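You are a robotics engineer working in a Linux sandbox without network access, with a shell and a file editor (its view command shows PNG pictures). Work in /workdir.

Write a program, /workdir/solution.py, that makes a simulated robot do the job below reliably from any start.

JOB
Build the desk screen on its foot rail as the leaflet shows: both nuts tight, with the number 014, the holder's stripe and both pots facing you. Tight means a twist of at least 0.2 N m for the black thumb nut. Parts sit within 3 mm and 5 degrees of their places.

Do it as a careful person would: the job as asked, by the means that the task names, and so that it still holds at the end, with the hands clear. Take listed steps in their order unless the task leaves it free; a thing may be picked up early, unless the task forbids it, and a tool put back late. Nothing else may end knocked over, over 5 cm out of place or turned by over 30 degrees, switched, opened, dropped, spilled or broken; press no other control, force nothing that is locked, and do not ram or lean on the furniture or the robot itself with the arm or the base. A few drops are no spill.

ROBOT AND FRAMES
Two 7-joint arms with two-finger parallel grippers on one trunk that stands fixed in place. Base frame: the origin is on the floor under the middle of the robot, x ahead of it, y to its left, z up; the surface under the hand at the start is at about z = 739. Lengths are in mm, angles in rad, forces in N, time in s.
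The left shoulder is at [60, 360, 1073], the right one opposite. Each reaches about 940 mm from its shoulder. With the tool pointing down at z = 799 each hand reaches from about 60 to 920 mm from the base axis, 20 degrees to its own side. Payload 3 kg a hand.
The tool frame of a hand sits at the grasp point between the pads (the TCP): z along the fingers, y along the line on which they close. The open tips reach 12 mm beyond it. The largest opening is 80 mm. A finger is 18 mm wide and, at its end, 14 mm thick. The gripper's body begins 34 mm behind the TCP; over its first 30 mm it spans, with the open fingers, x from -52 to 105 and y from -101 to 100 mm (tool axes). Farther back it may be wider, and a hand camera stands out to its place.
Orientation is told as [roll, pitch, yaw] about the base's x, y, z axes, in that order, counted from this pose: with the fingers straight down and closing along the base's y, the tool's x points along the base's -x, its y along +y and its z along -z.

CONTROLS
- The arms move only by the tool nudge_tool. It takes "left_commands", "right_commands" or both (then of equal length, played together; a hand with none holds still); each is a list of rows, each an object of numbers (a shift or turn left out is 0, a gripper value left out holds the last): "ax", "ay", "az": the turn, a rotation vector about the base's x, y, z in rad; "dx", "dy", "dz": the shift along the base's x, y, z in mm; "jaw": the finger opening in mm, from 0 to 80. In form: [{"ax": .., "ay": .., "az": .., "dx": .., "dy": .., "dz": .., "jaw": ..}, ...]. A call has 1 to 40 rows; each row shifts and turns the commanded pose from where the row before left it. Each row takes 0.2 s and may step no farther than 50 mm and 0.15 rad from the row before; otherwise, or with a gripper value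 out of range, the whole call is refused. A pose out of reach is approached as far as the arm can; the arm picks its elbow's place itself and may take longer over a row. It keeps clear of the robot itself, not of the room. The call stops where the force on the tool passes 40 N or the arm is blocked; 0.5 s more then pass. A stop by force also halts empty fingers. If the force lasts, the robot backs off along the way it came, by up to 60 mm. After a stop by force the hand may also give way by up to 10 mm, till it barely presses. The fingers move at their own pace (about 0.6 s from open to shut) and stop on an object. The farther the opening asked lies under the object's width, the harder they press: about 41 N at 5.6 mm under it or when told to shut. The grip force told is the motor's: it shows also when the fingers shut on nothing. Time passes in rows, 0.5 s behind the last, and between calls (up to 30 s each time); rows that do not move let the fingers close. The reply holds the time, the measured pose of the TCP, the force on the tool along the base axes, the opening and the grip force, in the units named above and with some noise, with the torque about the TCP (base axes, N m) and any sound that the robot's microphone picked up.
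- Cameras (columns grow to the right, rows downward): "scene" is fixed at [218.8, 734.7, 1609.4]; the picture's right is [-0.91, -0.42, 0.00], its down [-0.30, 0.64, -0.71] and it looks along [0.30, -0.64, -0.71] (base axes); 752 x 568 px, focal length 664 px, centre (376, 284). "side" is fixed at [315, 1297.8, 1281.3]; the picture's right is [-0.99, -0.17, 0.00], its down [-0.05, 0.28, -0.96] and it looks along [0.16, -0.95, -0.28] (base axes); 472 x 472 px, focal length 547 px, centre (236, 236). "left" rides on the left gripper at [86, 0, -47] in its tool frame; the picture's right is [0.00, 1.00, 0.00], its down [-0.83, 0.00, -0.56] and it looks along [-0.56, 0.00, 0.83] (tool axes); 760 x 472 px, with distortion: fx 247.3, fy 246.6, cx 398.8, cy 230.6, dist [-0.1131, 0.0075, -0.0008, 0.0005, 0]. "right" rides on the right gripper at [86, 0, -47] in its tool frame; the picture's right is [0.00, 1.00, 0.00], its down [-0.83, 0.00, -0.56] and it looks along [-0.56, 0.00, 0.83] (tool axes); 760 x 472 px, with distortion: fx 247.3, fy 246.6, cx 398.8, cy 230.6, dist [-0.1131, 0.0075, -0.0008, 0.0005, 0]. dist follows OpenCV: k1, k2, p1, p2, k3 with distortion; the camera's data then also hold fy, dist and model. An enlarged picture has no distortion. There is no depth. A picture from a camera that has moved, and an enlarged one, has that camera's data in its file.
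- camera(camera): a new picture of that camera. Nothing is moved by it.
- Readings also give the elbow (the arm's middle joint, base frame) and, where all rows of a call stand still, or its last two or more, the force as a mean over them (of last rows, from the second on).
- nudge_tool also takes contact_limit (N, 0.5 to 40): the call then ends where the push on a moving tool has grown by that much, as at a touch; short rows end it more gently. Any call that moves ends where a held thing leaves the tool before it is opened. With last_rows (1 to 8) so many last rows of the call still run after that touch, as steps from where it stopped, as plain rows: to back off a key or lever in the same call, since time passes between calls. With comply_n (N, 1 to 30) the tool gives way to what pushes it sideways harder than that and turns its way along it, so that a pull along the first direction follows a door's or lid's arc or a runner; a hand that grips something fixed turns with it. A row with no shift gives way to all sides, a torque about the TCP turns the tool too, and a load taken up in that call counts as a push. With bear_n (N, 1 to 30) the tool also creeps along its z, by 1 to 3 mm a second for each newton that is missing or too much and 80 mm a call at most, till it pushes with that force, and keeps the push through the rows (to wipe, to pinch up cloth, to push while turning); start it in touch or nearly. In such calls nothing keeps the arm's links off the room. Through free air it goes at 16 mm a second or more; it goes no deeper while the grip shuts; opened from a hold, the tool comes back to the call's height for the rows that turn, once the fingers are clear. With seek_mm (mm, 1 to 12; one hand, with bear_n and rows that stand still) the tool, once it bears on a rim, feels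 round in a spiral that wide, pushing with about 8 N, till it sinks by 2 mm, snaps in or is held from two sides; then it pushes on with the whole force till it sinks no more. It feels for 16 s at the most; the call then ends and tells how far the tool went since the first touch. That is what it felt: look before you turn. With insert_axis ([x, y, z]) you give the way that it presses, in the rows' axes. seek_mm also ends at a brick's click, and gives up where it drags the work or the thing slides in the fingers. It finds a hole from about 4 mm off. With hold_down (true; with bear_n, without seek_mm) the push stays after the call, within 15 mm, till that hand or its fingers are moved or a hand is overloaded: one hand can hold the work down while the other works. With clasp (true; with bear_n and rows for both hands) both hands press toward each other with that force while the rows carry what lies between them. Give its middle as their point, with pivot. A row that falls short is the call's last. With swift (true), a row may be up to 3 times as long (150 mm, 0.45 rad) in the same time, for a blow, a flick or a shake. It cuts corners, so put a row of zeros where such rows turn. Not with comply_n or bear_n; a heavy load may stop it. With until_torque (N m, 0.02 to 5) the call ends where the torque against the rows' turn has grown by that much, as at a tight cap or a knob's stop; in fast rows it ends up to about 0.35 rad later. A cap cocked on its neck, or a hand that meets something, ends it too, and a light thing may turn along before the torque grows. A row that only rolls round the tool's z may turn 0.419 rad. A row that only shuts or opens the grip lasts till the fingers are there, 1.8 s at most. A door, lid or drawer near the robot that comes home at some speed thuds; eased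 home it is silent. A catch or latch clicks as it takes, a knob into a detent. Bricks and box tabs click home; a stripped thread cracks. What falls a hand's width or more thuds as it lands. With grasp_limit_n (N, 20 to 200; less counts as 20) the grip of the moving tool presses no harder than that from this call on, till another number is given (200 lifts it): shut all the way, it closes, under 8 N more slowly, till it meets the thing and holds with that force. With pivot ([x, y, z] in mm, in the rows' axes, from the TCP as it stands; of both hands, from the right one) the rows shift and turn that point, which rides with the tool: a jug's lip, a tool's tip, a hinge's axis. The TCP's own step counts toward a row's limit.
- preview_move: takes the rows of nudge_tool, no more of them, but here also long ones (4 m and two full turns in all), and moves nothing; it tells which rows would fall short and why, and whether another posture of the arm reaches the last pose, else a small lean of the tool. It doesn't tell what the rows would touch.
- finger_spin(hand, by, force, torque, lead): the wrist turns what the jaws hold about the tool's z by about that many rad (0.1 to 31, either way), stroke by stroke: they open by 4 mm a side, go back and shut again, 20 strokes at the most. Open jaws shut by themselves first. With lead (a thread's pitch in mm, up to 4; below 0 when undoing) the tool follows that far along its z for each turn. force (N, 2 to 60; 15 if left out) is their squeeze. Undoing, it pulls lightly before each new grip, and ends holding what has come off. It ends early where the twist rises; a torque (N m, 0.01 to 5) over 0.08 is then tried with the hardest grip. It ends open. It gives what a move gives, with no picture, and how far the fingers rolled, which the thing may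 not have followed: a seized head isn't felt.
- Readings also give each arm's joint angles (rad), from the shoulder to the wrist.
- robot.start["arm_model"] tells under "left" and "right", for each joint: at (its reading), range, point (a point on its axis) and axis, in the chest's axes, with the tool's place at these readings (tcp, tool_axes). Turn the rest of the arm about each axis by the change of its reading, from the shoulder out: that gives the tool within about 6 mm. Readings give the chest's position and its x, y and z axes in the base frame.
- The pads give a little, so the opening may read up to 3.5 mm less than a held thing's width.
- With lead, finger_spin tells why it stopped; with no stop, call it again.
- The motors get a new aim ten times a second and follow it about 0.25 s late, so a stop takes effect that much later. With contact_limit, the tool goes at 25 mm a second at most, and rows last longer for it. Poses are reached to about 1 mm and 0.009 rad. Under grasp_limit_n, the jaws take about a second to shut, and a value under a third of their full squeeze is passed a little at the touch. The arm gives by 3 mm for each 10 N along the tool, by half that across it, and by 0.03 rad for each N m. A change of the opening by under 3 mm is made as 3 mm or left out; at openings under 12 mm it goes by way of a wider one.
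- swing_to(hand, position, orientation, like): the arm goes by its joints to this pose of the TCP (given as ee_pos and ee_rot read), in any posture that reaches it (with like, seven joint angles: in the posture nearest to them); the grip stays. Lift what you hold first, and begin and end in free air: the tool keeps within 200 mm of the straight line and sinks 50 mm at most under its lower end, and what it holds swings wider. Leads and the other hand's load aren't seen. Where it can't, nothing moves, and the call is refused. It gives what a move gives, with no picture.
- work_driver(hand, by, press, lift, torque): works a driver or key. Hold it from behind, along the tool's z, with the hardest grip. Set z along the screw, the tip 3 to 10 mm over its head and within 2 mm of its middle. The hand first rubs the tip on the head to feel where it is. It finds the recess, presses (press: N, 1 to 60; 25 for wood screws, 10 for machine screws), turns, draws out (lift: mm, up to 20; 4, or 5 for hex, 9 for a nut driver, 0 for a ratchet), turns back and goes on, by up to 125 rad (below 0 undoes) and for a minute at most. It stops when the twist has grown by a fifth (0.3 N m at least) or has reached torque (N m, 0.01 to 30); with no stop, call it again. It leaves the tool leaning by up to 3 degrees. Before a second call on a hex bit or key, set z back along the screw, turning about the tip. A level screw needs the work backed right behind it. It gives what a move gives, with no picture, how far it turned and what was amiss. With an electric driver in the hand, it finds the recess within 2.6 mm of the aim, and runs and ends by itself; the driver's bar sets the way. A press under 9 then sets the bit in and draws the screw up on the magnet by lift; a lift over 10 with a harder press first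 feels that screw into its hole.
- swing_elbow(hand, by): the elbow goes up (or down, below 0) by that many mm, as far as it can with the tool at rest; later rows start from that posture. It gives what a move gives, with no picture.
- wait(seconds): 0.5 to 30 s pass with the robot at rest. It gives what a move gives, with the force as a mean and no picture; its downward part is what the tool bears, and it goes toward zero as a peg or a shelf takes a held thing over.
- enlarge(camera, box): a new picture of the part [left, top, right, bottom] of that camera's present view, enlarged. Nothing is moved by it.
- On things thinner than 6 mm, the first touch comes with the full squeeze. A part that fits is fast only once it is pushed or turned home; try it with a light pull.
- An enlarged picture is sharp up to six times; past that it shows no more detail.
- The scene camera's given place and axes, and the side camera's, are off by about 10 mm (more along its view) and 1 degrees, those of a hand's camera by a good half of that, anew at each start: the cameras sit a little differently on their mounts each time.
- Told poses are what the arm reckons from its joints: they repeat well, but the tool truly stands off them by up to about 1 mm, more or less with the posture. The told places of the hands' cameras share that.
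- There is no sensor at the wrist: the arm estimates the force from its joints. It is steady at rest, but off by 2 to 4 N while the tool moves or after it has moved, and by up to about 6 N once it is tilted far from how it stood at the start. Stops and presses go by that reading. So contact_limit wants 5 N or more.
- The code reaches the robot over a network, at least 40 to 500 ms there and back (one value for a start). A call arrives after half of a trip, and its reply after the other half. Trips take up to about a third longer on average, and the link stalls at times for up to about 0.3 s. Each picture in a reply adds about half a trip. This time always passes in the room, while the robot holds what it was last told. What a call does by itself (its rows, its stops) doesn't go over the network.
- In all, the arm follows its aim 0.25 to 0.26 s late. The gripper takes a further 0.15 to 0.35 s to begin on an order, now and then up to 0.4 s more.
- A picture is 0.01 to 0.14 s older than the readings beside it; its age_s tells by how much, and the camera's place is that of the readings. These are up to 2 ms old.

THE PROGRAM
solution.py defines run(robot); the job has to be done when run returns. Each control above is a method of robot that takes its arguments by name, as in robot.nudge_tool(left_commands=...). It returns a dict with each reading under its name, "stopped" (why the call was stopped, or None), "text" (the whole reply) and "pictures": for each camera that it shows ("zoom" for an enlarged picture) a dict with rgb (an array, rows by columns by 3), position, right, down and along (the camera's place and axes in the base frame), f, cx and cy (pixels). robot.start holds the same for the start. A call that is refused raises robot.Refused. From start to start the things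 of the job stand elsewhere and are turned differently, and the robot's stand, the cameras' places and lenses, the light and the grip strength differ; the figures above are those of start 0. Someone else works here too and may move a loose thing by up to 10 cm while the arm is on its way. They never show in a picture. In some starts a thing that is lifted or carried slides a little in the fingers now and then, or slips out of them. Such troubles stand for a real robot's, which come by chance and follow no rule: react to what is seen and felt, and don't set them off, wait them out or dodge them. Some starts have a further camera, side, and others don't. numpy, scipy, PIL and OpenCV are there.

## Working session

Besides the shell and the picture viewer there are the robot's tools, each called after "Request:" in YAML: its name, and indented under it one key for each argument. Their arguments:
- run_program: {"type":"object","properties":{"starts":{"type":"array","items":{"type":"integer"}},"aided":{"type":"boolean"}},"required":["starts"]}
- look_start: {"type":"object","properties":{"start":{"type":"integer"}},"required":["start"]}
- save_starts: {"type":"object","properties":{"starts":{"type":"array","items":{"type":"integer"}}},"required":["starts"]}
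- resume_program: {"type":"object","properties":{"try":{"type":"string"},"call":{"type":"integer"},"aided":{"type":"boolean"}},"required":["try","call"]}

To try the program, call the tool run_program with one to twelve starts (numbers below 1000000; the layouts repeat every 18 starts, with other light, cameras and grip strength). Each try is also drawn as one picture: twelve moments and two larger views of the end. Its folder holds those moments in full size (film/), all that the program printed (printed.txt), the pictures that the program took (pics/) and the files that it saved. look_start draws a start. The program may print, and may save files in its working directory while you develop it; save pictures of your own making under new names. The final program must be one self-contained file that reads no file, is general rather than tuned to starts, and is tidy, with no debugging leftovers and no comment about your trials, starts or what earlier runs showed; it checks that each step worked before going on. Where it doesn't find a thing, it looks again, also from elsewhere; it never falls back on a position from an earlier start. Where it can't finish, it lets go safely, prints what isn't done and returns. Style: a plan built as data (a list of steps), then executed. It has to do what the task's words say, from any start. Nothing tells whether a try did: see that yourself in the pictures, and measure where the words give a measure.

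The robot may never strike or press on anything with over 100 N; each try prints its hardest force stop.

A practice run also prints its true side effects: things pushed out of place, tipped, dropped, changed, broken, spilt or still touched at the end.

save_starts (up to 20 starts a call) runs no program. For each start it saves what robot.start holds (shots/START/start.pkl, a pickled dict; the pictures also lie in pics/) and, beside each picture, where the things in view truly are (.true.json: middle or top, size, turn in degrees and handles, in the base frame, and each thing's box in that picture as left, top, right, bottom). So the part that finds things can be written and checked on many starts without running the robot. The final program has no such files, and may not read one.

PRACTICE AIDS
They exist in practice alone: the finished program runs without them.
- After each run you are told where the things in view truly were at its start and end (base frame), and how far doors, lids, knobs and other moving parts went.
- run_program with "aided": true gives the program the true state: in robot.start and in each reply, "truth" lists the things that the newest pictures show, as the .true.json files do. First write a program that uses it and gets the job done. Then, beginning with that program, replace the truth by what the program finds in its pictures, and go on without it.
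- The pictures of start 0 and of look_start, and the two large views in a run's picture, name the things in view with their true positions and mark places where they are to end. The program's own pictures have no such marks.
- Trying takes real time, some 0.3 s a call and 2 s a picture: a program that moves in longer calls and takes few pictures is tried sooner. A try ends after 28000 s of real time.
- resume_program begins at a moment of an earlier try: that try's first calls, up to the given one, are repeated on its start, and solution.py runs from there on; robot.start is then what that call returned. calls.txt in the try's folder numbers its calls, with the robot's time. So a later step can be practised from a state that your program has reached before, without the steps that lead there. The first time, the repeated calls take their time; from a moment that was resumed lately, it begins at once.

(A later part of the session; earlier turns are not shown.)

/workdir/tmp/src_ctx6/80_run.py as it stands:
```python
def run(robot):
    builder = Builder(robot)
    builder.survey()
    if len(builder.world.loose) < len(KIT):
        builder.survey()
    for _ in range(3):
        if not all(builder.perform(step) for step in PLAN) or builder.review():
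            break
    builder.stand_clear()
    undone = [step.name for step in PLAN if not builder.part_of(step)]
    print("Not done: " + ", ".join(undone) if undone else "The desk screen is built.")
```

Request:
run_program:
  starts: [36,40,42,43,44,45]
  aided: true

```text
start 36: the program ran to its end; ended at 140 s after 70 calls; force stops 0; side effects: none; picture: runs/029_start36/film.png
truly, at the start (base frame, mm): grooved post middle [614.0, -480.0, 871.0], turned 180.0 degrees; grooved post middle [644.0, -410.0, 871.0], turned 63.0 degrees; cloth panel middle [607.0, 304.0, 798.0], turned 0.0 degrees; cloth panel middle [607.0, 229.0, 798.0], turned 0.0 degrees; pocket rail middle [448.0, -55.0, 755.0], turned -101.0 degrees; green pen cup middle [424.0, -415.0, 779.0], turned 70.0 degrees; orange clip caddy middle [717.0, -234.0, 759.0], turned -57.0 degrees; top rail middle [394.0, -66.0, 747.0], turned -101.0 degrees; blue number holder middle [487.0, -142.0, 752.0], turned -76.0 degrees; figure zero tile middle [349.0, 71.0, 771.0], turned -104.0 degrees; figure one tile middle [334.0, 9.0, 771.0], turned -104.0 degrees; figure four tile middle [366.0, 138.0, 771.0], turned -104.0 degrees; black thumb nut middle [456.0, -264.0, 748.0], turned -9.0 degrees; black thumb nut middle [606.0, -591.0, 748.0], turned 126.0 degrees; tile stand middle [349.0, 71.0, 747.0], turned -104.0 degrees; panel stand middle [607.0, 267.0, 756.0], turned -90.0 degrees
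truly, at the end (base frame, mm): grooved post middle [612.0, 97.0, 888.0], turned -103.0 degrees; grooved post middle [644.0, -410.0, 871.0], turned 63.0 degrees; cloth panel middle [607.0, 304.0, 798.0], turned 0.0 degrees; cloth panel middle [607.0, 229.0, 798.0], turned 0.0 degrees; pocket rail middle [448.0, -55.0, 755.0], turned -101.0 degrees; green pen cup middle [424.0, -415.0, 779.0], turned 70.0 degrees; orange clip caddy middle [717.0, -234.0, 759.0], turned -57.0 degrees; top rail middle [394.0, -66.0, 747.0], turned -101.0 degrees; blue number holder middle [487.0, -142.0, 752.0], turned -76.0 degrees; figure zero tile middle [349.0, 71.0, 771.0], turned -104.0 degrees; figure one tile middle [334.0, 9.0, 771.0], turned -104.0 degrees; figure four tile middle [366.0, 138.0, 771.0], turned -104.0 degrees; black thumb nut middle [456.0, -264.0, 748.0], turned -9.0 degrees; black thumb nut middle [606.0, -591.0, 748.0], turned 126.0 degrees
left post: the left hand finds no way to stand clear
left post: the left hand finds no way to stand clear
left post: the left hand finds no way to stand clear
left post: the left hand finds no way to stand clear
left post: the left hand finds no way to stand clear
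left post: the left hand finds no way to stand clear
left post: the left hand finds no way to stand clear
left post: the left hand finds no way to stand clear
left post: the left hand finds no way to stand clear
Not done: left post, right post, lower panel, pocket rail, upper panel, top rail, left nut, right nut, holder, tile 0, tile 1, tile 4, caddy, cup

start 40: the program ran to its end; ended at 2793 s after 1323 calls; force stops 1, the hardest at 48 N; side effects: screen four on the floor; picture: runs/029_start40/film.png
truly, at the start (base frame, mm): grooved post middle [442.0, -432.0, 870.0], turned 161.0 degrees; grooved post middle [587.0, -538.0, 870.0], turned -87.0 degrees; cloth panel middle [612.0, 294.0, 802.0], turned -10.0 degrees; cloth panel middle [600.0, 225.0, 802.0], turned -10.0 degrees; pocket rail middle [515.0, -35.0, 761.0], turned -107.0 degrees; green pen cup middle [316.0, -464.0, 783.0], turned -46.0 degrees; orange clip caddy middle [785.0, -410.0, 765.0], turned -131.0 degrees; top rail middle [397.0, -99.0, 753.0], turned -97.0 degrees; blue number holder middle [325.0, -150.0, 764.0], turned -99.0 degrees; figure zero tile middle [357.0, 83.0, 776.0], turned -104.0 degrees; figure one tile middle [342.0, 25.0, 776.0], turned -104.0 degrees; figure four tile middle [372.0, 147.0, 776.0], turned -104.0 degrees; black thumb nut middle [678.0, -340.0, 754.0], turned -63.0 degrees; black thumb nut middle [735.0, -252.0, 754.0], turned -68.0 degrees; tile stand middle [357.0, 83.0, 753.0], turned -104.0 degrees; holder rest middle [325.0, -150.0, 754.0], turned -99.0 degrees
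truly, at the end (base frame, mm): grooved post middle [565.0, -279.0, 887.0], turned -99.0 degrees; grooved post middle [615.0, 128.0, 886.0], turned -100.0 degrees; cloth panel middle [590.0, -76.0, 810.0], turned -97.0 degrees; cloth panel middle [590.0, -76.0, 935.0], turned -97.0 degrees; pocket rail middle [584.0, -75.0, 872.0], turned -97.0 degrees; green pen cup middle [316.0, -464.0, 783.0], turned -46.0 degrees; orange clip caddy middle [785.0, -410.0, 765.0], turned -131.0 degrees; top rail middle [589.0, -75.0, 991.0], turned -97.0 degrees; blue number holder middle [556.0, -39.0, 759.0], turned -94.0 degrees; figure zero tile middle [509.0, -58.0, 749.0], turned -63.0 degrees; figure one tile middle [431.0, -79.0, 749.0], turned -114.0 degrees; figure four tile middle [306.0, -144.0, 9.0], turned -134.0 degrees; black thumb nut middle [615.0, 128.0, 1005.0], turned -40.0 degrees; black thumb nut middle [565.0, -279.0, 1006.0], turned 110.0 degrees
tile 4: the tile 4 has slipped out of the fingers
tile 4: there is no way to move the tile 4
tile 4: the tile 4 isn't under the hand
tile 4: the fingers have missed the tile 4
tile 4: the fingers have missed the tile 4
tile 4: the fingers have missed the tile 4
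tile 4: the right arm stopped: stopped (right hand): the force on the tool passed its limit at 48 N (the readings are from after the stop); the commanded pose is now the measured one
tile 4: the fingers have missed the tile 4
tile 4: the fingers have missed the tile 4
Not done: tile 4, caddy, cup

start 42: the program ran to its end; ended at 2597 s after 1275 calls; force stops 0; side effects: none; picture: runs/029_start42/film.png
truly, at the start (base frame, mm): grooved post middle [352.0, -284.0, 863.0], turned -7.0 degrees; grooved post middle [443.0, -450.0, 863.0], turned 128.0 degrees; cloth panel middle [538.0, 380.0, 798.0], turned -27.0 degrees; cloth panel middle [508.0, 321.0, 798.0], turned -27.0 degrees; pocket rail middle [493.0, -4.0, 760.0], turned 71.0 degrees; green pen cup middle [720.0, -88.0, 781.0], turned 112.0 degrees; orange clip caddy middle [593.0, -140.0, 763.0], turned 158.0 degrees; top rail middle [383.0, -21.0, 752.0], turned -92.0 degrees; blue number holder middle [447.0, -277.0, 758.0], turned -66.0 degrees; figure zero tile middle [321.0, 87.0, 774.0], turned -88.0 degrees; figure one tile middle [322.0, 30.0, 774.0], turned -88.0 degrees; figure four tile middle [319.0, 149.0, 774.0], turned -88.0 degrees; black thumb nut middle [479.0, -389.0, 753.0], turned -5.0 degrees; black thumb nut middle [378.0, -466.0, 753.0], turned 84.0 degrees; post board middle [567.0, -364.0, 760.0], turned -96.0 degrees; panel stand middle [523.0, 351.0, 761.0], turned -117.0 degrees
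truly, at the end (base frame, mm): grooved post middle [538.0, -194.0, 878.0], turned 83.0 degrees; grooved post middle [576.0, 193.0, 878.0], turned -98.0 degrees; cloth panel middle [557.0, -1.0, 806.0], turned -95.0 degrees; cloth panel middle [557.0, -1.0, 925.0], turned -95.0 degrees; pocket rail middle [552.0, 0.0, 865.0], turned -95.0 degrees; green pen cup middle [516.0, -92.0, 838.0], turned -95.0 degrees; orange clip caddy middle [532.0, 97.0, 856.0], turned -95.0 degrees; top rail middle [557.0, 0.0, 977.0], turned -96.0 degrees; blue number holder middle [558.0, 0.0, 986.0], turned -96.0 degrees; figure zero tile middle [562.0, 37.0, 1012.0], turned -95.0 degrees; figure one tile middle [558.0, 1.0, 1012.0], turned -96.0 degrees; figure four tile middle [554.0, -38.0, 1012.0], turned -96.0 degrees; black thumb nut middle [576.0, 193.0, 991.0], turned 105.0 degrees; black thumb nut middle [538.0, -194.0, 991.0], turned -169.0 degrees
tile 0: the tile 0 has slipped out of the fingers
The desk screen is built.

start 43: the program ran to its end; ended at 4129 s after 2549 calls; force stops 0; side effects: screen four on the floor; picture: runs/029_start43/film.png
truly, at the start (base frame, mm): grooved post middle [668.0, -155.0, 865.0], turned 157.0 degrees; grooved post middle [469.0, -454.0, 865.0], turned 123.0 degrees; cloth panel middle [440.0, 449.0, 792.0], turned 14.0 degrees; cloth panel middle [458.0, 377.0, 792.0], turned 14.0 degrees; pocket rail middle [471.0, 62.0, 749.0], turned -77.0 degrees; green pen cup middle [671.0, -42.0, 773.0], turned 46.0 degrees; orange clip caddy middle [808.0, -96.0, 754.0], turned -142.0 degrees; top rail middle [395.0, -14.0, 741.0], turned -80.0 degrees; blue number holder middle [364.0, -183.0, 753.0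], turned -83.0 degrees; figure zero tile middle [306.0, 93.0, 765.0], turned -84.0 degrees; figure one tile middle [313.0, 29.0, 765.0], turned -84.0 degrees; figure four tile middle [298.0, 161.0, 765.0], turned -84.0 degrees; black thumb nut middle [521.0, -180.0, 742.0], turned 79.0 degrees; black thumb nut middle [642.0, -459.0, 742.0], turned 162.0 degrees; panel stand middle [449.0, 413.0, 750.0], turned -76.0 degrees; tile stand middle [306.0, 93.0, 741.0], turned -84.0 degrees
truly, at the end (base frame, mm): grooved post middle [619.0, -188.0, 882.0], turned -82.0 degrees; grooved post middle [538.0, 240.0, 882.0], turned 98.0 degrees; cloth panel middle [578.0, 26.0, 933.0], turned -79.0 degrees; cloth panel middle [579.0, 26.0, 801.0], turned -79.0 degrees; pocket rail middle [573.0, 25.0, 867.0], turned -79.0 degrees; green pen cup middle [563.0, -331.0, 773.0], turned 11.0 degrees; orange clip caddy middle [802.0, -462.0, 754.0], turned -34.0 degrees; top rail middle [579.0, 27.0, 992.0], turned -79.0 degrees; blue number holder middle [481.0, -14.0, 748.0], turned -82.0 degrees; figure zero tile middle [587.0, -18.0, 1027.0], turned 101.0 degrees; figure one tile middle [531.0, -17.0, 737.0], turned -70.0 degrees; figure four tile middle [22.0, 295.0, -3.0], turned 63.0 degrees; black thumb nut middle [619.0, -188.0, 1008.0], turned 69.0 degrees; black thumb nut middle [538.0, 240.0, 1008.0], turned 179.0 degrees
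tile 0: the tile 0 has slipped out of the fingers
tile 4: the tile 4 has slipped out of the fingers
tile 4: the fingers have missed the tile 4
tile 4: the fingers have missed the tile 4
tile 4: the tile 4 isn't where it was
Not done: tile 4, caddy, cup

start 44: the program ran to its end; ended at 2668 s after 1307 calls; force stops 0; side effects: screen zero on the floor; picture: runs/029_start44/film.png
truly, at the start (base frame, mm): grooved post middle [528.0, -131.0, 871.0], turned 175.0 degrees; grooved post middle [610.0, -329.0, 871.0], turned 56.0 degrees; cloth panel middle [659.0, 442.0, 803.0], turned 2.0 degrees; cloth panel middle [661.0, 372.0, 803.0], turned 2.0 degrees; pocket rail middle [762.0, -15.0, 763.0], turned -111.0 degrees; green pen cup middle [813.0, -312.0, 786.0], turned 111.0 degrees; orange clip caddy middle [579.0, -21.0, 767.0], turned -105.0 degrees; top rail middle [513.0, 81.0, 755.0], turned -96.0 degrees; blue number holder middle [652.0, 130.0, 762.0], turned -106.0 degrees; figure zero tile middle [475.0, 232.0, 778.0], turned -94.0 degrees; figure one tile middle [471.0, 173.0, 778.0], turned -94.0 degrees; figure four tile middle [479.0, 296.0, 778.0], turned -94.0 degrees; black thumb nut middle [530.0, -304.0, 756.0], turned 163.0 degrees; black thumb nut middle [440.0, -152.0, 756.0], turned -156.0 degrees; tile stand middle [475.0, 232.0, 756.0], turned -94.0 degrees; holder rest middle [439.0, -22.0, 756.0], turned -96.0 degrees
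truly, at the end (base frame, mm): grooved post middle [714.0, 262.0, 887.0], turned 81.0 degrees; grooved post middle [670.0, -141.0, 887.0], turned 82.0 degrees; cloth panel middle [692.0, 61.0, 811.0], turned -96.0 degrees; cloth panel middle [692.0, 61.0, 935.0], turned -96.0 degrees; pocket rail middle [687.0, 61.0, 873.0], turned -96.0 degrees; green pen cup middle [813.0, -312.0, 786.0], turned 111.0 degrees; orange clip caddy middle [579.0, -21.0, 767.0], turned -105.0 degrees; top rail middle [692.0, 62.0, 990.0], turned -96.0 degrees; blue number holder middle [692.0, 61.0, 999.0], turned -96.0 degrees; figure zero tile middle [298.0, 200.0, 26.0], turned 159.0 degrees; figure one tile middle [471.0, 173.0, 778.0], turned -94.0 degrees; figure four tile middle [478.0, 296.0, 778.0], turned -94.0 degrees; black thumb nut middle [670.0, -141.0, 1005.0], turned 86.0 degrees; black thumb nut middle [714.0, 262.0, 1005.0], turned 56.0 degrees
right nut: the nut isn't under the hand
tile 0: the tile 0 has slipped out of the fingers
tile 0: the tile 0 isn't where it was
tile 0: the tile 0 isn't where it was
tile 0: the tile 0 isn't where it was
tile 0: the tile 0 isn't where it was
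tile 0: the tile 0 isn't where it was
tile 0: the tile 0 isn't where it was
tile 0: the tile 0 isn't where it was
tile 0: the tile 0 isn't where it was
Not done: tile 0, tile 1, tile 4, caddy, cup

start 45: the program ran to its end; ended at 2572 s after 1479 calls; force stops 0; side effects: none; picture: runs/029_start45/film.png
truly, at the start (base frame, mm): grooved post middle [564.0, -303.0, 870.0], turned -89.0 degrees; grooved post middle [686.0, -196.0, 870.0], turned -24.0 degrees; cloth panel middle [515.0, 560.0, 802.0], turned 20.0 degrees; cloth panel middle [539.0, 495.0, 802.0], turned 20.0 degrees; pocket rail middle [579.0, 3.0, 762.0], turned 98.0 degrees; green pen cup middle [721.0, 116.0, 784.0], turned 96.0 degrees; orange clip caddy middle [861.0, -287.0, 766.0], turned 155.0 degrees; top rail middle [483.0, 166.0, 754.0], turned -82.0 degrees; blue number holder middle [423.0, 46.0, 765.0], turned -90.0 degrees; figure zero tile middle [370.0, 291.0, 777.0], turned -67.0 degrees; figure one tile middle [393.0, 237.0, 777.0], turned -67.0 degrees; figure four tile middle [345.0, 351.0, 777.0], turned -67.0 degrees; black thumb nut middle [655.0, -269.0, 755.0], turned -80.0 degrees; black thumb nut middle [444.0, -81.0, 755.0], turned 75.0 degrees; post board middle [739.0, -160.0, 762.0], turned -79.0 degrees; tile stand middle [370.0, 291.0, 754.0], turned -67.0 degrees
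truly, at the end (base frame, mm): grooved post middle [587.0, 384.0, 886.0], turned -82.0 degrees; grooved post middle [665.0, -15.0, 886.0], turned 98.0 degrees; cloth panel middle [626.0, 185.0, 810.0], turned -79.0 degrees; cloth panel middle [625.0, 185.0, 934.0], turned -79.0 degrees; pocket rail middle [620.0, 184.0, 872.0], turned -79.0 degrees; green pen cup middle [612.0, 81.0, 844.0], turned -79.0 degrees; orange clip caddy middle [572.0, 276.0, 862.0], turned -79.0 degrees; top rail middle [625.0, 186.0, 988.0], turned -79.0 degrees; blue number holder middle [625.0, 185.0, 998.0], turned -79.0 degrees; figure zero tile middle [617.0, 223.0, 1025.0], turned -79.0 degrees; figure one tile middle [625.0, 186.0, 1025.0], turned -79.0 degrees; figure four tile middle [632.0, 146.0, 1025.0], turned -79.0 degrees; black thumb nut middle [665.0, -15.0, 1003.0], turned -161.0 degrees; black thumb nut middle [587.0, 384.0, 1003.0], turned -77.0 degrees
tile 4: the tile 4 has slipped out of the fingers
caddy: the caddy isn't where it was
caddy: the caddy has slipped out of the fingers
caddy: the right arm stopped: fell short
cup: the right arm stopped: stopped (right hand): the held thing left the tool; the commanded pose is now the measured one
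cup: the cup has slipped out of the fingers
cup: the right arm stopped: stopped (right hand): the held thing left the tool; the commanded pose is now the measured one
cup: the cup has slipped out of the fingers
The desk screen is built.
```

```bash
cd /workdir; ls; ls runs | tail -20; wc -l dev/src/* dev/hooks.py; cat dev/lg
```

```text
dev
pics
runs
shots
solution.py
start0
tmp
027_start26
027_start28
028_start19
028_start22
028_start24
028_start25
028_start27
028_start28
028_start29
028_start30
028_start31
028_start33
028_start34
028_start35
029_start36
029_start40
029_start42
029_start43
029_start44
029_start45
    10 dev/src/00_head.py
   145 dev/src/10_geometry.py
   133 dev/src/20_shape.py
   133 dev/src/25_parts.py
    34 dev/src/26_steps.py
    90 dev/src/27_grips.py
   189 dev/src/30_fit.py
   236 dev/src/35_survey.py
   214 dev/src/37_find.py
   241 dev/src/40_arm.py
    71 dev/src/50_world.py
    40 dev/src/55_subject.py
   290 dev/src/60_plan.py
   466 dev/src/70_skills.py
     9 dev/src/80_run.py
   162 dev/hooks.py
  2463 total
#!/bin/bash
# lg RUN from-pattern nlines [exclude] [width]
awk -v p="$2" '$0~p{f=1} f' /workdir/runs/$1*/log.txt | grep -v "${4:-bring\|swing\|search\|MOVE}" | sed 's/  */ /g; s/\[ /[/g; s/stop nudge_tool //; s/stopped in row//; s/(\(left\|right\) hand): the force on the tool changed by as much as was asked; the/touch/' | cut -c1-${5:-170} | head -$3
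```

```bash
cd /workdir; cat dev/src/70_skills.py dev/src/80_run.py
```

```text
# ---------------------------------------------------------------- looking, carrying and fitting

SURVEY_HEIGHT = 1160.0
STATIONS = [((480, 60, 0), (480, -480, 0)), ((480, 270, 0), (480, -270, 0)), ((480, 480, 0), (480, -60, 0)),
            ((640, 500, -90), (620, -30, 90)), ((750, 330, -90), (750, -330, 90)), ((660, 260, -90), (660, -260, 90)),
            ((620, 30, -90), (640, -500, 90))]  # x, y and yaw of the left and the right hand
PECKS = [0.7 * k ** 0.5 * turn(2.4 * k * Z) @ X for k in range(14)]  # where a part is tried, round where its seat is seen
NUT_PITCH, NUT_TORQUE = 1.0, 0.3


class Trouble(Exception):
    """A move or a check has failed."""


class Builder:
    def __init__(self, robot):
        self.robot, self.hands = robot, [Hand(robot, name) for name in ("left", "right")]
        self.world, self.surveys = World(), 0
        self.planner = Planner(self.world, self.hands)
        self.pecks = {step: itertools.cycle(PECKS) for step in PLAN}

    def other(self, hand):
        return self.hands[hand is self.hands[0]]

    # ---- moving

    @staticmethod
    def check_hold(hand):
        part = hand.load
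        if part and hand.width < 1.5:
            hand.load = part.pose = None
            raise Trouble(f"the {part.kind} has slipped out of the fingers")

    def check_move(self, hand):
        self.check_hold(hand)
        if hand.stopped:
            raise Trouble(f"the {hand.name} arm stopped: {hand.stopped}")

    def go(self, hand, *path, **options):
        """A move that should meet nothing."""
        hand.move(*path, **options)
        self.check_move(hand)

    def travel(self, hand, goal, jaw=None):
        """Goes to the goal round all that is known. False if there is no way."""
        jaw = None if hand.load else jaw or OPEN
        way = self.planner.way(hand, goal, jaw)
        if way is None:
            return False
        stages, postures = way
        with self.planner.attempt(hand, goal):
            if apart(hand.aim, stages[0])[0] > 1:
                self.go(hand, stages[0], stride=35)
            if jaw and abs(jaw - hand.jaw) > 1:
                hand.set_jaw(jaw)
            for stage, joints in zip(stages[1:], postures[1:]):
                hand.swing(stage, joints)
                self.check_move(hand)
            self.go(hand, goal, goal, stride=35)
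        return True

    def reach(self, hand, goal, jaw=None):
        self.park(self.other(hand))
        if not self.travel(hand, goal, jaw):
            raise Trouble(f"the {hand.name} hand finds no free way")

    def park(self, hand):
        if apart(hand.aim, hand.parking)[0] > 10 and not self.travel(hand, hand.parking):
            raise Trouble(f"the {hand.name} hand finds no way to stand clear")

    def bring(self, hand, goal, **options):
        """Moves what the hand holds straight to the goal. False if it was stopped."""
        arrived = hand.move(goal @ inverse(hand.load.pose) @ hand.aim, **{"swing": 0.05, **options})
        self.check_hold(hand)
        return arrived

    # ---- looking

    def survey(self):
        """Looks the table over with both hands' cameras, each time from other places."""
        if self.world.foot:
            for hand in self.hands:
                self.park(hand)
        elif not self.surveys:
            move_together({hand: pose((*hand.pose[:2, 3], SURVEY_HEIGHT), DOWN) for hand in self.hands})
        views, shift = [], self.planner.random.uniform((-60, -50, -20), (20, 50, 20)) * (self.surveys > 0)
        for station in STATIONS:
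            move_together({hand: pose(shift + (x, y, SURVEY_HEIGHT), pointing(np.radians(yaw)))
                           for hand, (x, y, yaw) in zip(self.hands, station)})
            for hand in self.hands:
                hand.calibrate()
                views.append(hand.snap([185, 35, 615, 302]))
        move_together({hand: hand.parking for hand in self.hands})
        self.surveys += 1
        self.world.take_stock(views)
        for hand, view in zip(self.hands, views[-2:]):
            hand.mount = inverse(view.tool) @ view.camera

    def search(self):
        """Surveys the table till all parts are found, three times at the most."""
        for _ in range(3):
            self.survey()
            if sum(part.kind in KIT for part in self.world.known) == len(KIT):
                break

    def watch(self, hand, subject, count=2):
        """Close views of the subject from different sides."""
        views = []
        for _ in range(count):
            if any(self.travel(hand, tool) for tool in self.planner.viewpoints(hand, subject, views)[:3]):
                views.append(hand.look(subject.points))
                views[-1].screens = Boxes.join([views[-1].screens, self.other(hand).gripper])
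        return views

    def align(self, views, seat, joint):
        """Shifts the views so that they show the seat where that is known to be."""
        leeway = (1.5, 1.5, 1.2, 0.003, 0.003, 0.7 / seat.shape.hull.half[0, 0])
        for view in views:
            fit = fit_pose(seat.shape, seat.pose, [view], 3.5, leeway, self.world.screens(seat))
            view.shift((joint - apply(fit.pose @ inverse(seat.pose), joint)) * (fit.merit > 0.3))

    def align_on_stud(self, views, joint):
        """Shifts the views on, to the stud, which has some play in the top rail."""
        post = min((part for part in self.world.known if part.kind == "post"), key=lambda part: np.linalg.norm(part.middle - joint))
        stud = shape_of("stud", self.world.size)
        for view in views:
            fit = fit_pose(stud, post.pose, [view], 2.5, (1.5, 1.5, 0.3, 1e-4, 1e-4, 1e-4))
            view.shift((post.pose - fit.pose)[:3, 3] * (fit.support > 0.3))

    def meetings(self, part, step):
        """The points where the part meets its seats, each with that seat."""
        seats = [other for other in self.world.known if other.fixed and other.kind == step.seat]
        return [(min(seats, key=lambda seat: np.linalg.norm(seat.middle - joint)), joint)
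                for joint in apply(part.pose, self.world.size * np.array(step.joints))]

    def inspect(self, part, step=None):
        """Makes sure from near by where and how a part lies; with a step, how it sits on that step's seat."""
        world = self.world
        kin = [other for other in world.parts if other is part or {part.kind, other.kind} <= set(TILES) and not other.fixed]
        for _ in range(len(kin) + 1):
            hand = min(self.hands, key=lambda hand: np.linalg.norm(hand.chain.shoulder - part.middle)
                       + 0.3 * np.linalg.norm(hand.pose[:3, 3] - part.middle))
            self.park(self.other(hand))
            screens = world.screens(part)
            views = self.watch(hand, Subject([part], part.middle, np.inf, screens))
            if not views:
                return
            if step:
                self.align(views, *self.meetings(part, step)[0])
            finder = Finder(Survey(views, world.table, world.greys))
            fits = {other: finder.study(other, part.pose, screens) for other in kin}
            seen = max(kin, key=lambda other: fits[other].evidence * (1 if other is not part else 1.3 if step else 1.05))
            fit = fits[seen]
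            if fit.merit > 0.25:
                part.pose, seen.pose = seen.pose, fit.pose
            if fit.merit <= 0.25 or part.pose is None:
                break
            if seen is part:
                return
        part.pose = None
        raise Trouble(f"the {part.kind} isn't where it was")

    def glance(self, hand, below=0.0):
        """A view by that hand's own camera of the held part, and of what is up to that far below it."""
        edges = hand.load.shape.edges[:, :3]
        points = apply(hand.load.pose, edges[np.linalg.norm(apply(inverse(hand.grasp), edges)[:, :2], axis=1) < 70])
        return hand.look(np.concatenate([points, points - below * Z]), 15)

    def find_held(self, hand, views, expected):
        """Fits the held part, which can only have slid or turned between the pads."""
        part = hand.load
        for slide, swing in ((4, 0.05), (15, 0.2), (50, 0.4)):
            leeway = leeway_about(expected, hand.pose[:3, 1], slide, 2.4, swing, 0.006)
            fit = search_pose(part.shape, expected, views, leeway, self.world.screens(part), hand.grasp[:3, 3])
            if fit.merit > 0.55:
                break
        return fit

    def sight(self, hand, step=None):
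        """Finds with both hands' cameras how the held part stands to its seat. Gives how far off it was."""
        part, helper, views = hand.load, self.other(hand), []
        meetings = sorted(self.meetings(part, step), key=lambda item: hand.side * item[1][1]) if step else [(part, part.middle)]
        for count, (seat, joint) in zip((2, 1), meetings):
            screens = Boxes.join([hand.boxes] + [other.opaque for other in self.world.known if other not in (part, seat)])
            new = self.watch(helper, Subject([part, seat], joint, 85, screens), count)
            new += [self.glance(hand, 2 * HOVER)] if len(meetings) == 1 else []
            if step:
                self.align(new, seat, joint)
            if step and part.kind == "nut":
                self.align_on_stud(new, joint)
            views += new
        fit = self.find_held(hand, views, part.pose)
        if fit.merit < 0.25:
            raise Trouble(f"the held {part.kind} can't be made out")
        corners = part.shape.hull.corners()[0]
        off = np.linalg.norm(apply(fit.pose, corners) - apply(part.pose, corners), axis=1).max()
        part.pose, hand.grasp = fit.pose, inverse(fit.pose) @ hand.pose
        return off

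    def hangs_back(self, hand, step, before):
        """How far the held part's joints have been pushed up in the fingers since the glance before."""
        joints, heights = self.world.size * np.array(step.joints), []
        for view in (before, self.glance(hand)):
            fit = self.find_held(hand, [view], view.tool @ inverse(hand.grasp))
            heights.append(apply(fit.pose, joints)[:, 2] - apply(view.tool @ inverse(hand.grasp), joints)[:, 2])
        return (heights[1] - heights[0]).max()

    # ---- taking and leaving

    def opening(self, part, tool, width):
        """The widest opening up to 12 mm a side that keeps the fingers off the other things."""
        openings = np.minimum(width + np.array([24, 18, 13, 8]), OPEN)
        boxes = hands_at(np.array([tool] * len(openings)), openings, BACK)
        gaps = boxes.gaps(self.world.obstacles([part])[1:], 4.0).reshape(len(openings), -1).min(1)
        return openings[np.argmax(gaps > gaps.max() - 0.5)]

    def pick(self, carry):
        hand, part, grips = carry.hand, carry.part, self.planner.grips(carry.part)
        grip, width = grips.tools[carry.grip], grips.widths[carry.grip]
        self.reach(hand, part.pose @ grip @ pose(-BACK * Z), self.opening(part, part.pose @ grip, width))
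        edges = part.shape.edges[:, :3]
        view = hand.look(apply(part.pose, edges[np.linalg.norm(edges - grip[:3, 3], axis=1) < 60]))
        fit = search_pose(part.shape, part.pose, [view], leeway_about(part.pose, Z, 3, 0.5, 0.02, 0.003), self.world.screens(part))
        if fit.support < 0.35:
            part.pose = None
            raise Trouble(f"the {part.kind} isn't under the hand")
        part.pose = fit.pose
        self.go(hand, part.pose @ grip @ pose(-(BACK - 8) * Z))
        self.go(hand, part.pose @ grip @ pose(-5 * Z), stride=5, contact_limit=10)
        flat = np.ptp(part.boxes.corners()[..., 2]) < 9  # then the fingertips feel for what it lies on
        if not hand.move(shifted(part.pose @ grip, -4 * flat * Z), stride=1.5, contact_limit=7):
            self.go(hand, shifted(hand.aim, 0.6 * Z))
        hand.set_jaw(0, grasp_limit_n=30 if part.kind in POTS else 200)
        if not -3.8 < hand.width - width < 2.5:
            raise Trouble(f"the fingers have missed the {part.kind}")
        miss = inverse(part.pose @ grip) @ hand.pose
        hand.load, hand.grip = part, carry.grip
        hand.grasp = grip @ pose(miss[:3, 3] * (1, 0, 1), turn(rotvec(miss[:3, :3]) * Y))
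        self.go(hand, *[shifted(hand.aim, rise * Z) for rise in (2, 5, 9, 14, 20, 30, BACK)])

    def release(self, hand):
        """Opens the fingers and draws them back."""
        part, hand.load = hand.load, None
        hand.set_jaw(self.opening(part, hand.pose, hand.width))
        self.go(hand, hand.aim @ pose(-BACK * Z), stride=12)

    def set_down(self, carry):
        hand, part = carry.hand, carry.part
        self.reach(hand, shifted(carry.goal, BACK * Z) @ hand.grasp)
        if tippy(part.shape, carry.rest):
            self.sight(hand)
        if self.bring(hand, shifted(carry.goal, 8 * Z), stride=5, contact_limit=8):
            self.bring(hand, shifted(carry.goal, -4 * Z), stride=1.5, contact_limit=6)
        self.release(hand)
        part.pose = carry.rest

    def drag(self, part):
        """Draws a part that can't be gripped into the open, under the fingertips."""
        hand, tool, shift = self.planner.drag(part)
        if hand is None:
            raise Trouble(f"there is no way to move the {part.kind}")
        with self.planner.attempt(hand, tool):
            self.reach(hand, shifted(tool, BACK * Z), jaw=2)
            self.go(hand, shifted(tool, 8 * Z), stride=5, contact_limit=10)
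            hand.move(shifted(tool, -6 * Z), stride=1.5, contact_limit=6)
            self.go(hand, shifted(hand.aim, -1.5 * Z), shifted(hand.aim, shift - 2 * Z), stride=5)
            self.go(hand, shifted(hand.aim, BACK * Z), stride=12)
        part.pose = shifted(part.pose, shift)

    def slide_in(self, hand, step, goal):
        """Lowers the held part into its seat by feel. False if it is held up."""
        part, depth = hand.load, step.depth * self.world.size

        def height():
            return part.pose[2, 3] - goal[2, 3]
        before = self.glance(hand)
        for ahead, up, stride in ((step.ahead, 8, 5), (0, 5, 3), (0, -7, 2)):
            if not self.bring(hand, goal @ pose((0, -ahead, depth + up)), stride=stride, contact_limit=7):
                break
        if height() > depth - 2.5 or part.kind != "nut" and self.hangs_back(hand, step, before) > 3.5:
            return False
        if part.kind == "nut":
            return True
        if height() < 9 or self.bring(hand, shifted(goal, 6 * Z), stride=5, contact_limit=12):
            self.bring(hand, shifted(goal, -3 * Z), stride=2, contact_limit=10)
        return height() < 3

    def seat(self, carry, step):
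        hand, part = carry.hand, carry.part
        over = carry.goal @ pose((0, -step.ahead, step.depth * self.world.size + HOVER))
        self.reach(hand, over @ hand.grasp)
        for peck in itertools.islice(self.pecks[step], 7):
            for _ in range(3):
                off = self.sight(hand, step)
                self.bring(hand, over, stride=8)
                if off < 6:
                    break
            self.park(self.other(hand))
            if self.slide_in(hand, step, carry.goal @ pose(peck)):
                break
            self.go(hand, shifted(hand.aim, (over[2, 3] - part.pose[2, 3]) * Z), stride=8)
            self.bring(hand, over, stride=8)
        else:
            raise Trouble(f"the {part.kind} doesn't go in")
        self.pecks[step] = itertools.cycle(PECKS)
        if part.kind == "nut":
            self.screw(hand, step, carry.goal)
        self.release(hand)
        part.pose, part.fixed = carry.goal, True
        if part.kind in MARKED or part.kind in POTS:
            self.confirm(part, step)

    def confirm(self, part, step):
        """Looks whether a part that merely rests in its seat is there, the right way round. If not, it counts as loose."""
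        part.fixed = False
        self.inspect(part, step)
        if self.planner.in_place(part, step):
            part.pose, part.fixed = self.planner.place_of(step), True

    def look_in_seat(self, step):
        """Looks up on the screen for a small part that isn't on the table."""
        missing = [part for part in self.world.parts if part.kind == step.kind and part.pose is None]
        if not missing or step.kind in LONG:
            raise Trouble(f"no {step.kind} is in sight")
        missing[0].pose = self.planner.place_of(step)
        self.inspect(missing[0], step)

    # ---- the nuts

    def nut_height(self, hand, nut, step, goal):
        """How far over its place the hand's camera sees the nut on its stud."""
        nut.pose = shifted(goal, 3 * Z)
        view = hand.look(apply(nut.pose, nut.shape.edges[:, :3]))
        self.align([view], *self.meetings(nut, step)[0])
        fit = search_pose(nut.shape, nut.pose, [view], np.array([0.7, 0.7, 4, 0.01, 0.01, 0.01]), self.world.screens(nut))
        nut.pose = fit.pose if fit.support > 0.3 else None
        if nut.pose is None:
            raise Trouble("the nut has come off its stud")
        return fit.pose[2, 3] - goal[2, 3]

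    def twist(self, hand):
        """Turns what is between the fingers on with the hardest grip, till they slide round it."""
        self.go(hand, hand.aim @ pose(R=turn(-0.7 * Z)))
        hand.set_jaw(0, grasp_limit_n=200)
        hand.move(hand.aim @ pose(R=turn(0.7 * Z)), swing=0.04)

    def screw(self, hand, step, goal):
        """Runs the held nut down its stud, tightens it and makes sure that it withstands the torque."""
        nut, hand.load = hand.load, None
        home = np.r_[hand.pose[:2, 3], (goal @ self.planner.grips(nut).tools[hand.grip])[2, 3] + 1]
        hand.use("finger_spin", by=2.5, lead=NUT_PITCH, force=35)
        snug = False
        for _ in range(9):
            height = self.nut_height(hand, nut, step, goal)
            self.go(hand, pose(home + max(height, 0 if snug else 3.5) * Z, hand.aim[:3, :3]), stride=3)
            seated = snug and height < 3
            if seated:
                self.twist(hand)
            hand.use("finger_spin", by=31, lead=NUT_PITCH, torque=NUT_TORQUE, force=35)
            snug = bool(hand.stopped)
            if seated and snug:
                break
        else:
            print(f"The {step.name} may not be tight.")
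        hand.load = nut

    # ---- the steps

    def carry_out(self, carry, step):
        tool = self.planner.grips(carry.part).tools[carry.grip]
        if not carry.hand.load:
            with self.planner.attempt(carry.hand, carry.part.pose @ tool):
                self.pick(carry)
        with self.planner.attempt(carry.hand, carry.goal @ tool):
            if carry.seats:
                self.seat(carry, step)
            else:
                self.set_down(carry)

    def advance(self, part, step, aside=False, depth=0):
        """Takes the part one carry further, or else clears away what keeps it from that."""
        if not any(hand.load for hand in self.hands):
            if self.planner.in_place(part, step, 2.0) and not aside:
                self.confirm(part, step)
            else:
                self.inspect(part)
        if part.fixed:
            return
        carry = self.planner.route(part, step, aside)
        if carry:
            return self.carry_out(carry, step)
        if any(hand.load for hand in self.hands):
            raise Trouble(f"there is nowhere to put the {part.kind}")
        blocker = self.planner.blocker(part, step) if depth < 3 else None
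        if blocker is None:
            return self.drag(part)
        self.advance(blocker, LAST_STEP[blocker.kind], True, depth + 1)

    def next_move(self, step, tidy):
        """One move toward the end of the step. With tidy, it first moves away what the step would shut in."""
        world, planner = self.world, self.planner
        for hand in self.hands:
            if hand.load:
                own = hand.load.kind == step.kind
                return self.advance(hand.load, step if own else LAST_STEP[hand.load.kind], not own)
        if not any(part.kind == step.kind for part in world.loose):
            return self.look_in_seat(step)
        part = min((part for part in world.loose if part.kind == step.kind),
                   key=lambda part: min(50, (planner.rate_pick(part) + planner.rate_seat(part, step)).min())
                   + min(50, planner.rate_pick(part).min()))
        for other in world.loose:
            if tidy and other is not part and planner.shut_in(other, step):
                return self.advance(other, LAST_STEP[other.kind], True)
        self.advance(part, step)

    def part_of(self, step):
        """The part that the step has built in, if it is done."""
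        return next((part for part in self.world.known if part.fixed and self.planner.in_place(part, step)), None)

    def recover(self):
        """Frees the empty hands, and looks the table over if both are empty."""
        for hand in self.hands:
            if not hand.load and hand.jaw == 0:
                self.release(hand)
        if not any(hand.load for hand in self.hands):
            self.search()

    def perform(self, step):
        """Works at the step till it is done. False if it gives up."""
        troubles, upset = 0, False
        for _ in range(30):
            if self.part_of(step) or troubles > 8:
                break
            try:
                if upset:
                    self.recover()
                upset = False
                self.next_move(step, tidy=troubles < 4)
            except (Trouble, self.robot.Refused) as trouble:
                print(f"{step.name}: {trouble}")
                troubles, upset = troubles + 1, True
        return self.part_of(step) is not None

    def review(self):
        """Looks the finished screen over for parts that later moves have knocked off. True if all is in place."""
        for step in PLAN:
            if step.kind in MARKED or step.kind in POTS:
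                with suppress(Trouble):
                    self.confirm(self.part_of(step), step)
                if not self.part_of(step):
                    return False
        return True

    def stand_clear(self):
        """Sets down what the hands still hold and takes them out of the way."""
        for hand in sorted(self.hands, key=lambda hand: hand.load is None):
            with suppress(Trouble, self.robot.Refused):
                if hand.load:
                    self.advance(hand.load, LAST_STEP[hand.load.kind], True)
            with suppress(Trouble, self.robot.Refused):
                if hand.load:
                    drop = lowest(hand.load.shape, hand.load.pose) - self.world.table + 3
                    hand.move(shifted(hand.aim, -drop * Z), stride=4, contact_limit=6)
                if hand.jaw == 0:
                    self.release(hand)
                self.park(hand)
def run(robot):
    builder = Builder(robot)
    builder.search()
    for _ in range(3):
        if not all(builder.perform(step) for step in PLAN) or builder.review():
            break
    builder.stand_clear()
    undone = [step.name for step in PLAN if not builder.part_of(step)]
    print("Not done: " + ", ".join(undone) if undone else "The desk screen is built.")
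```

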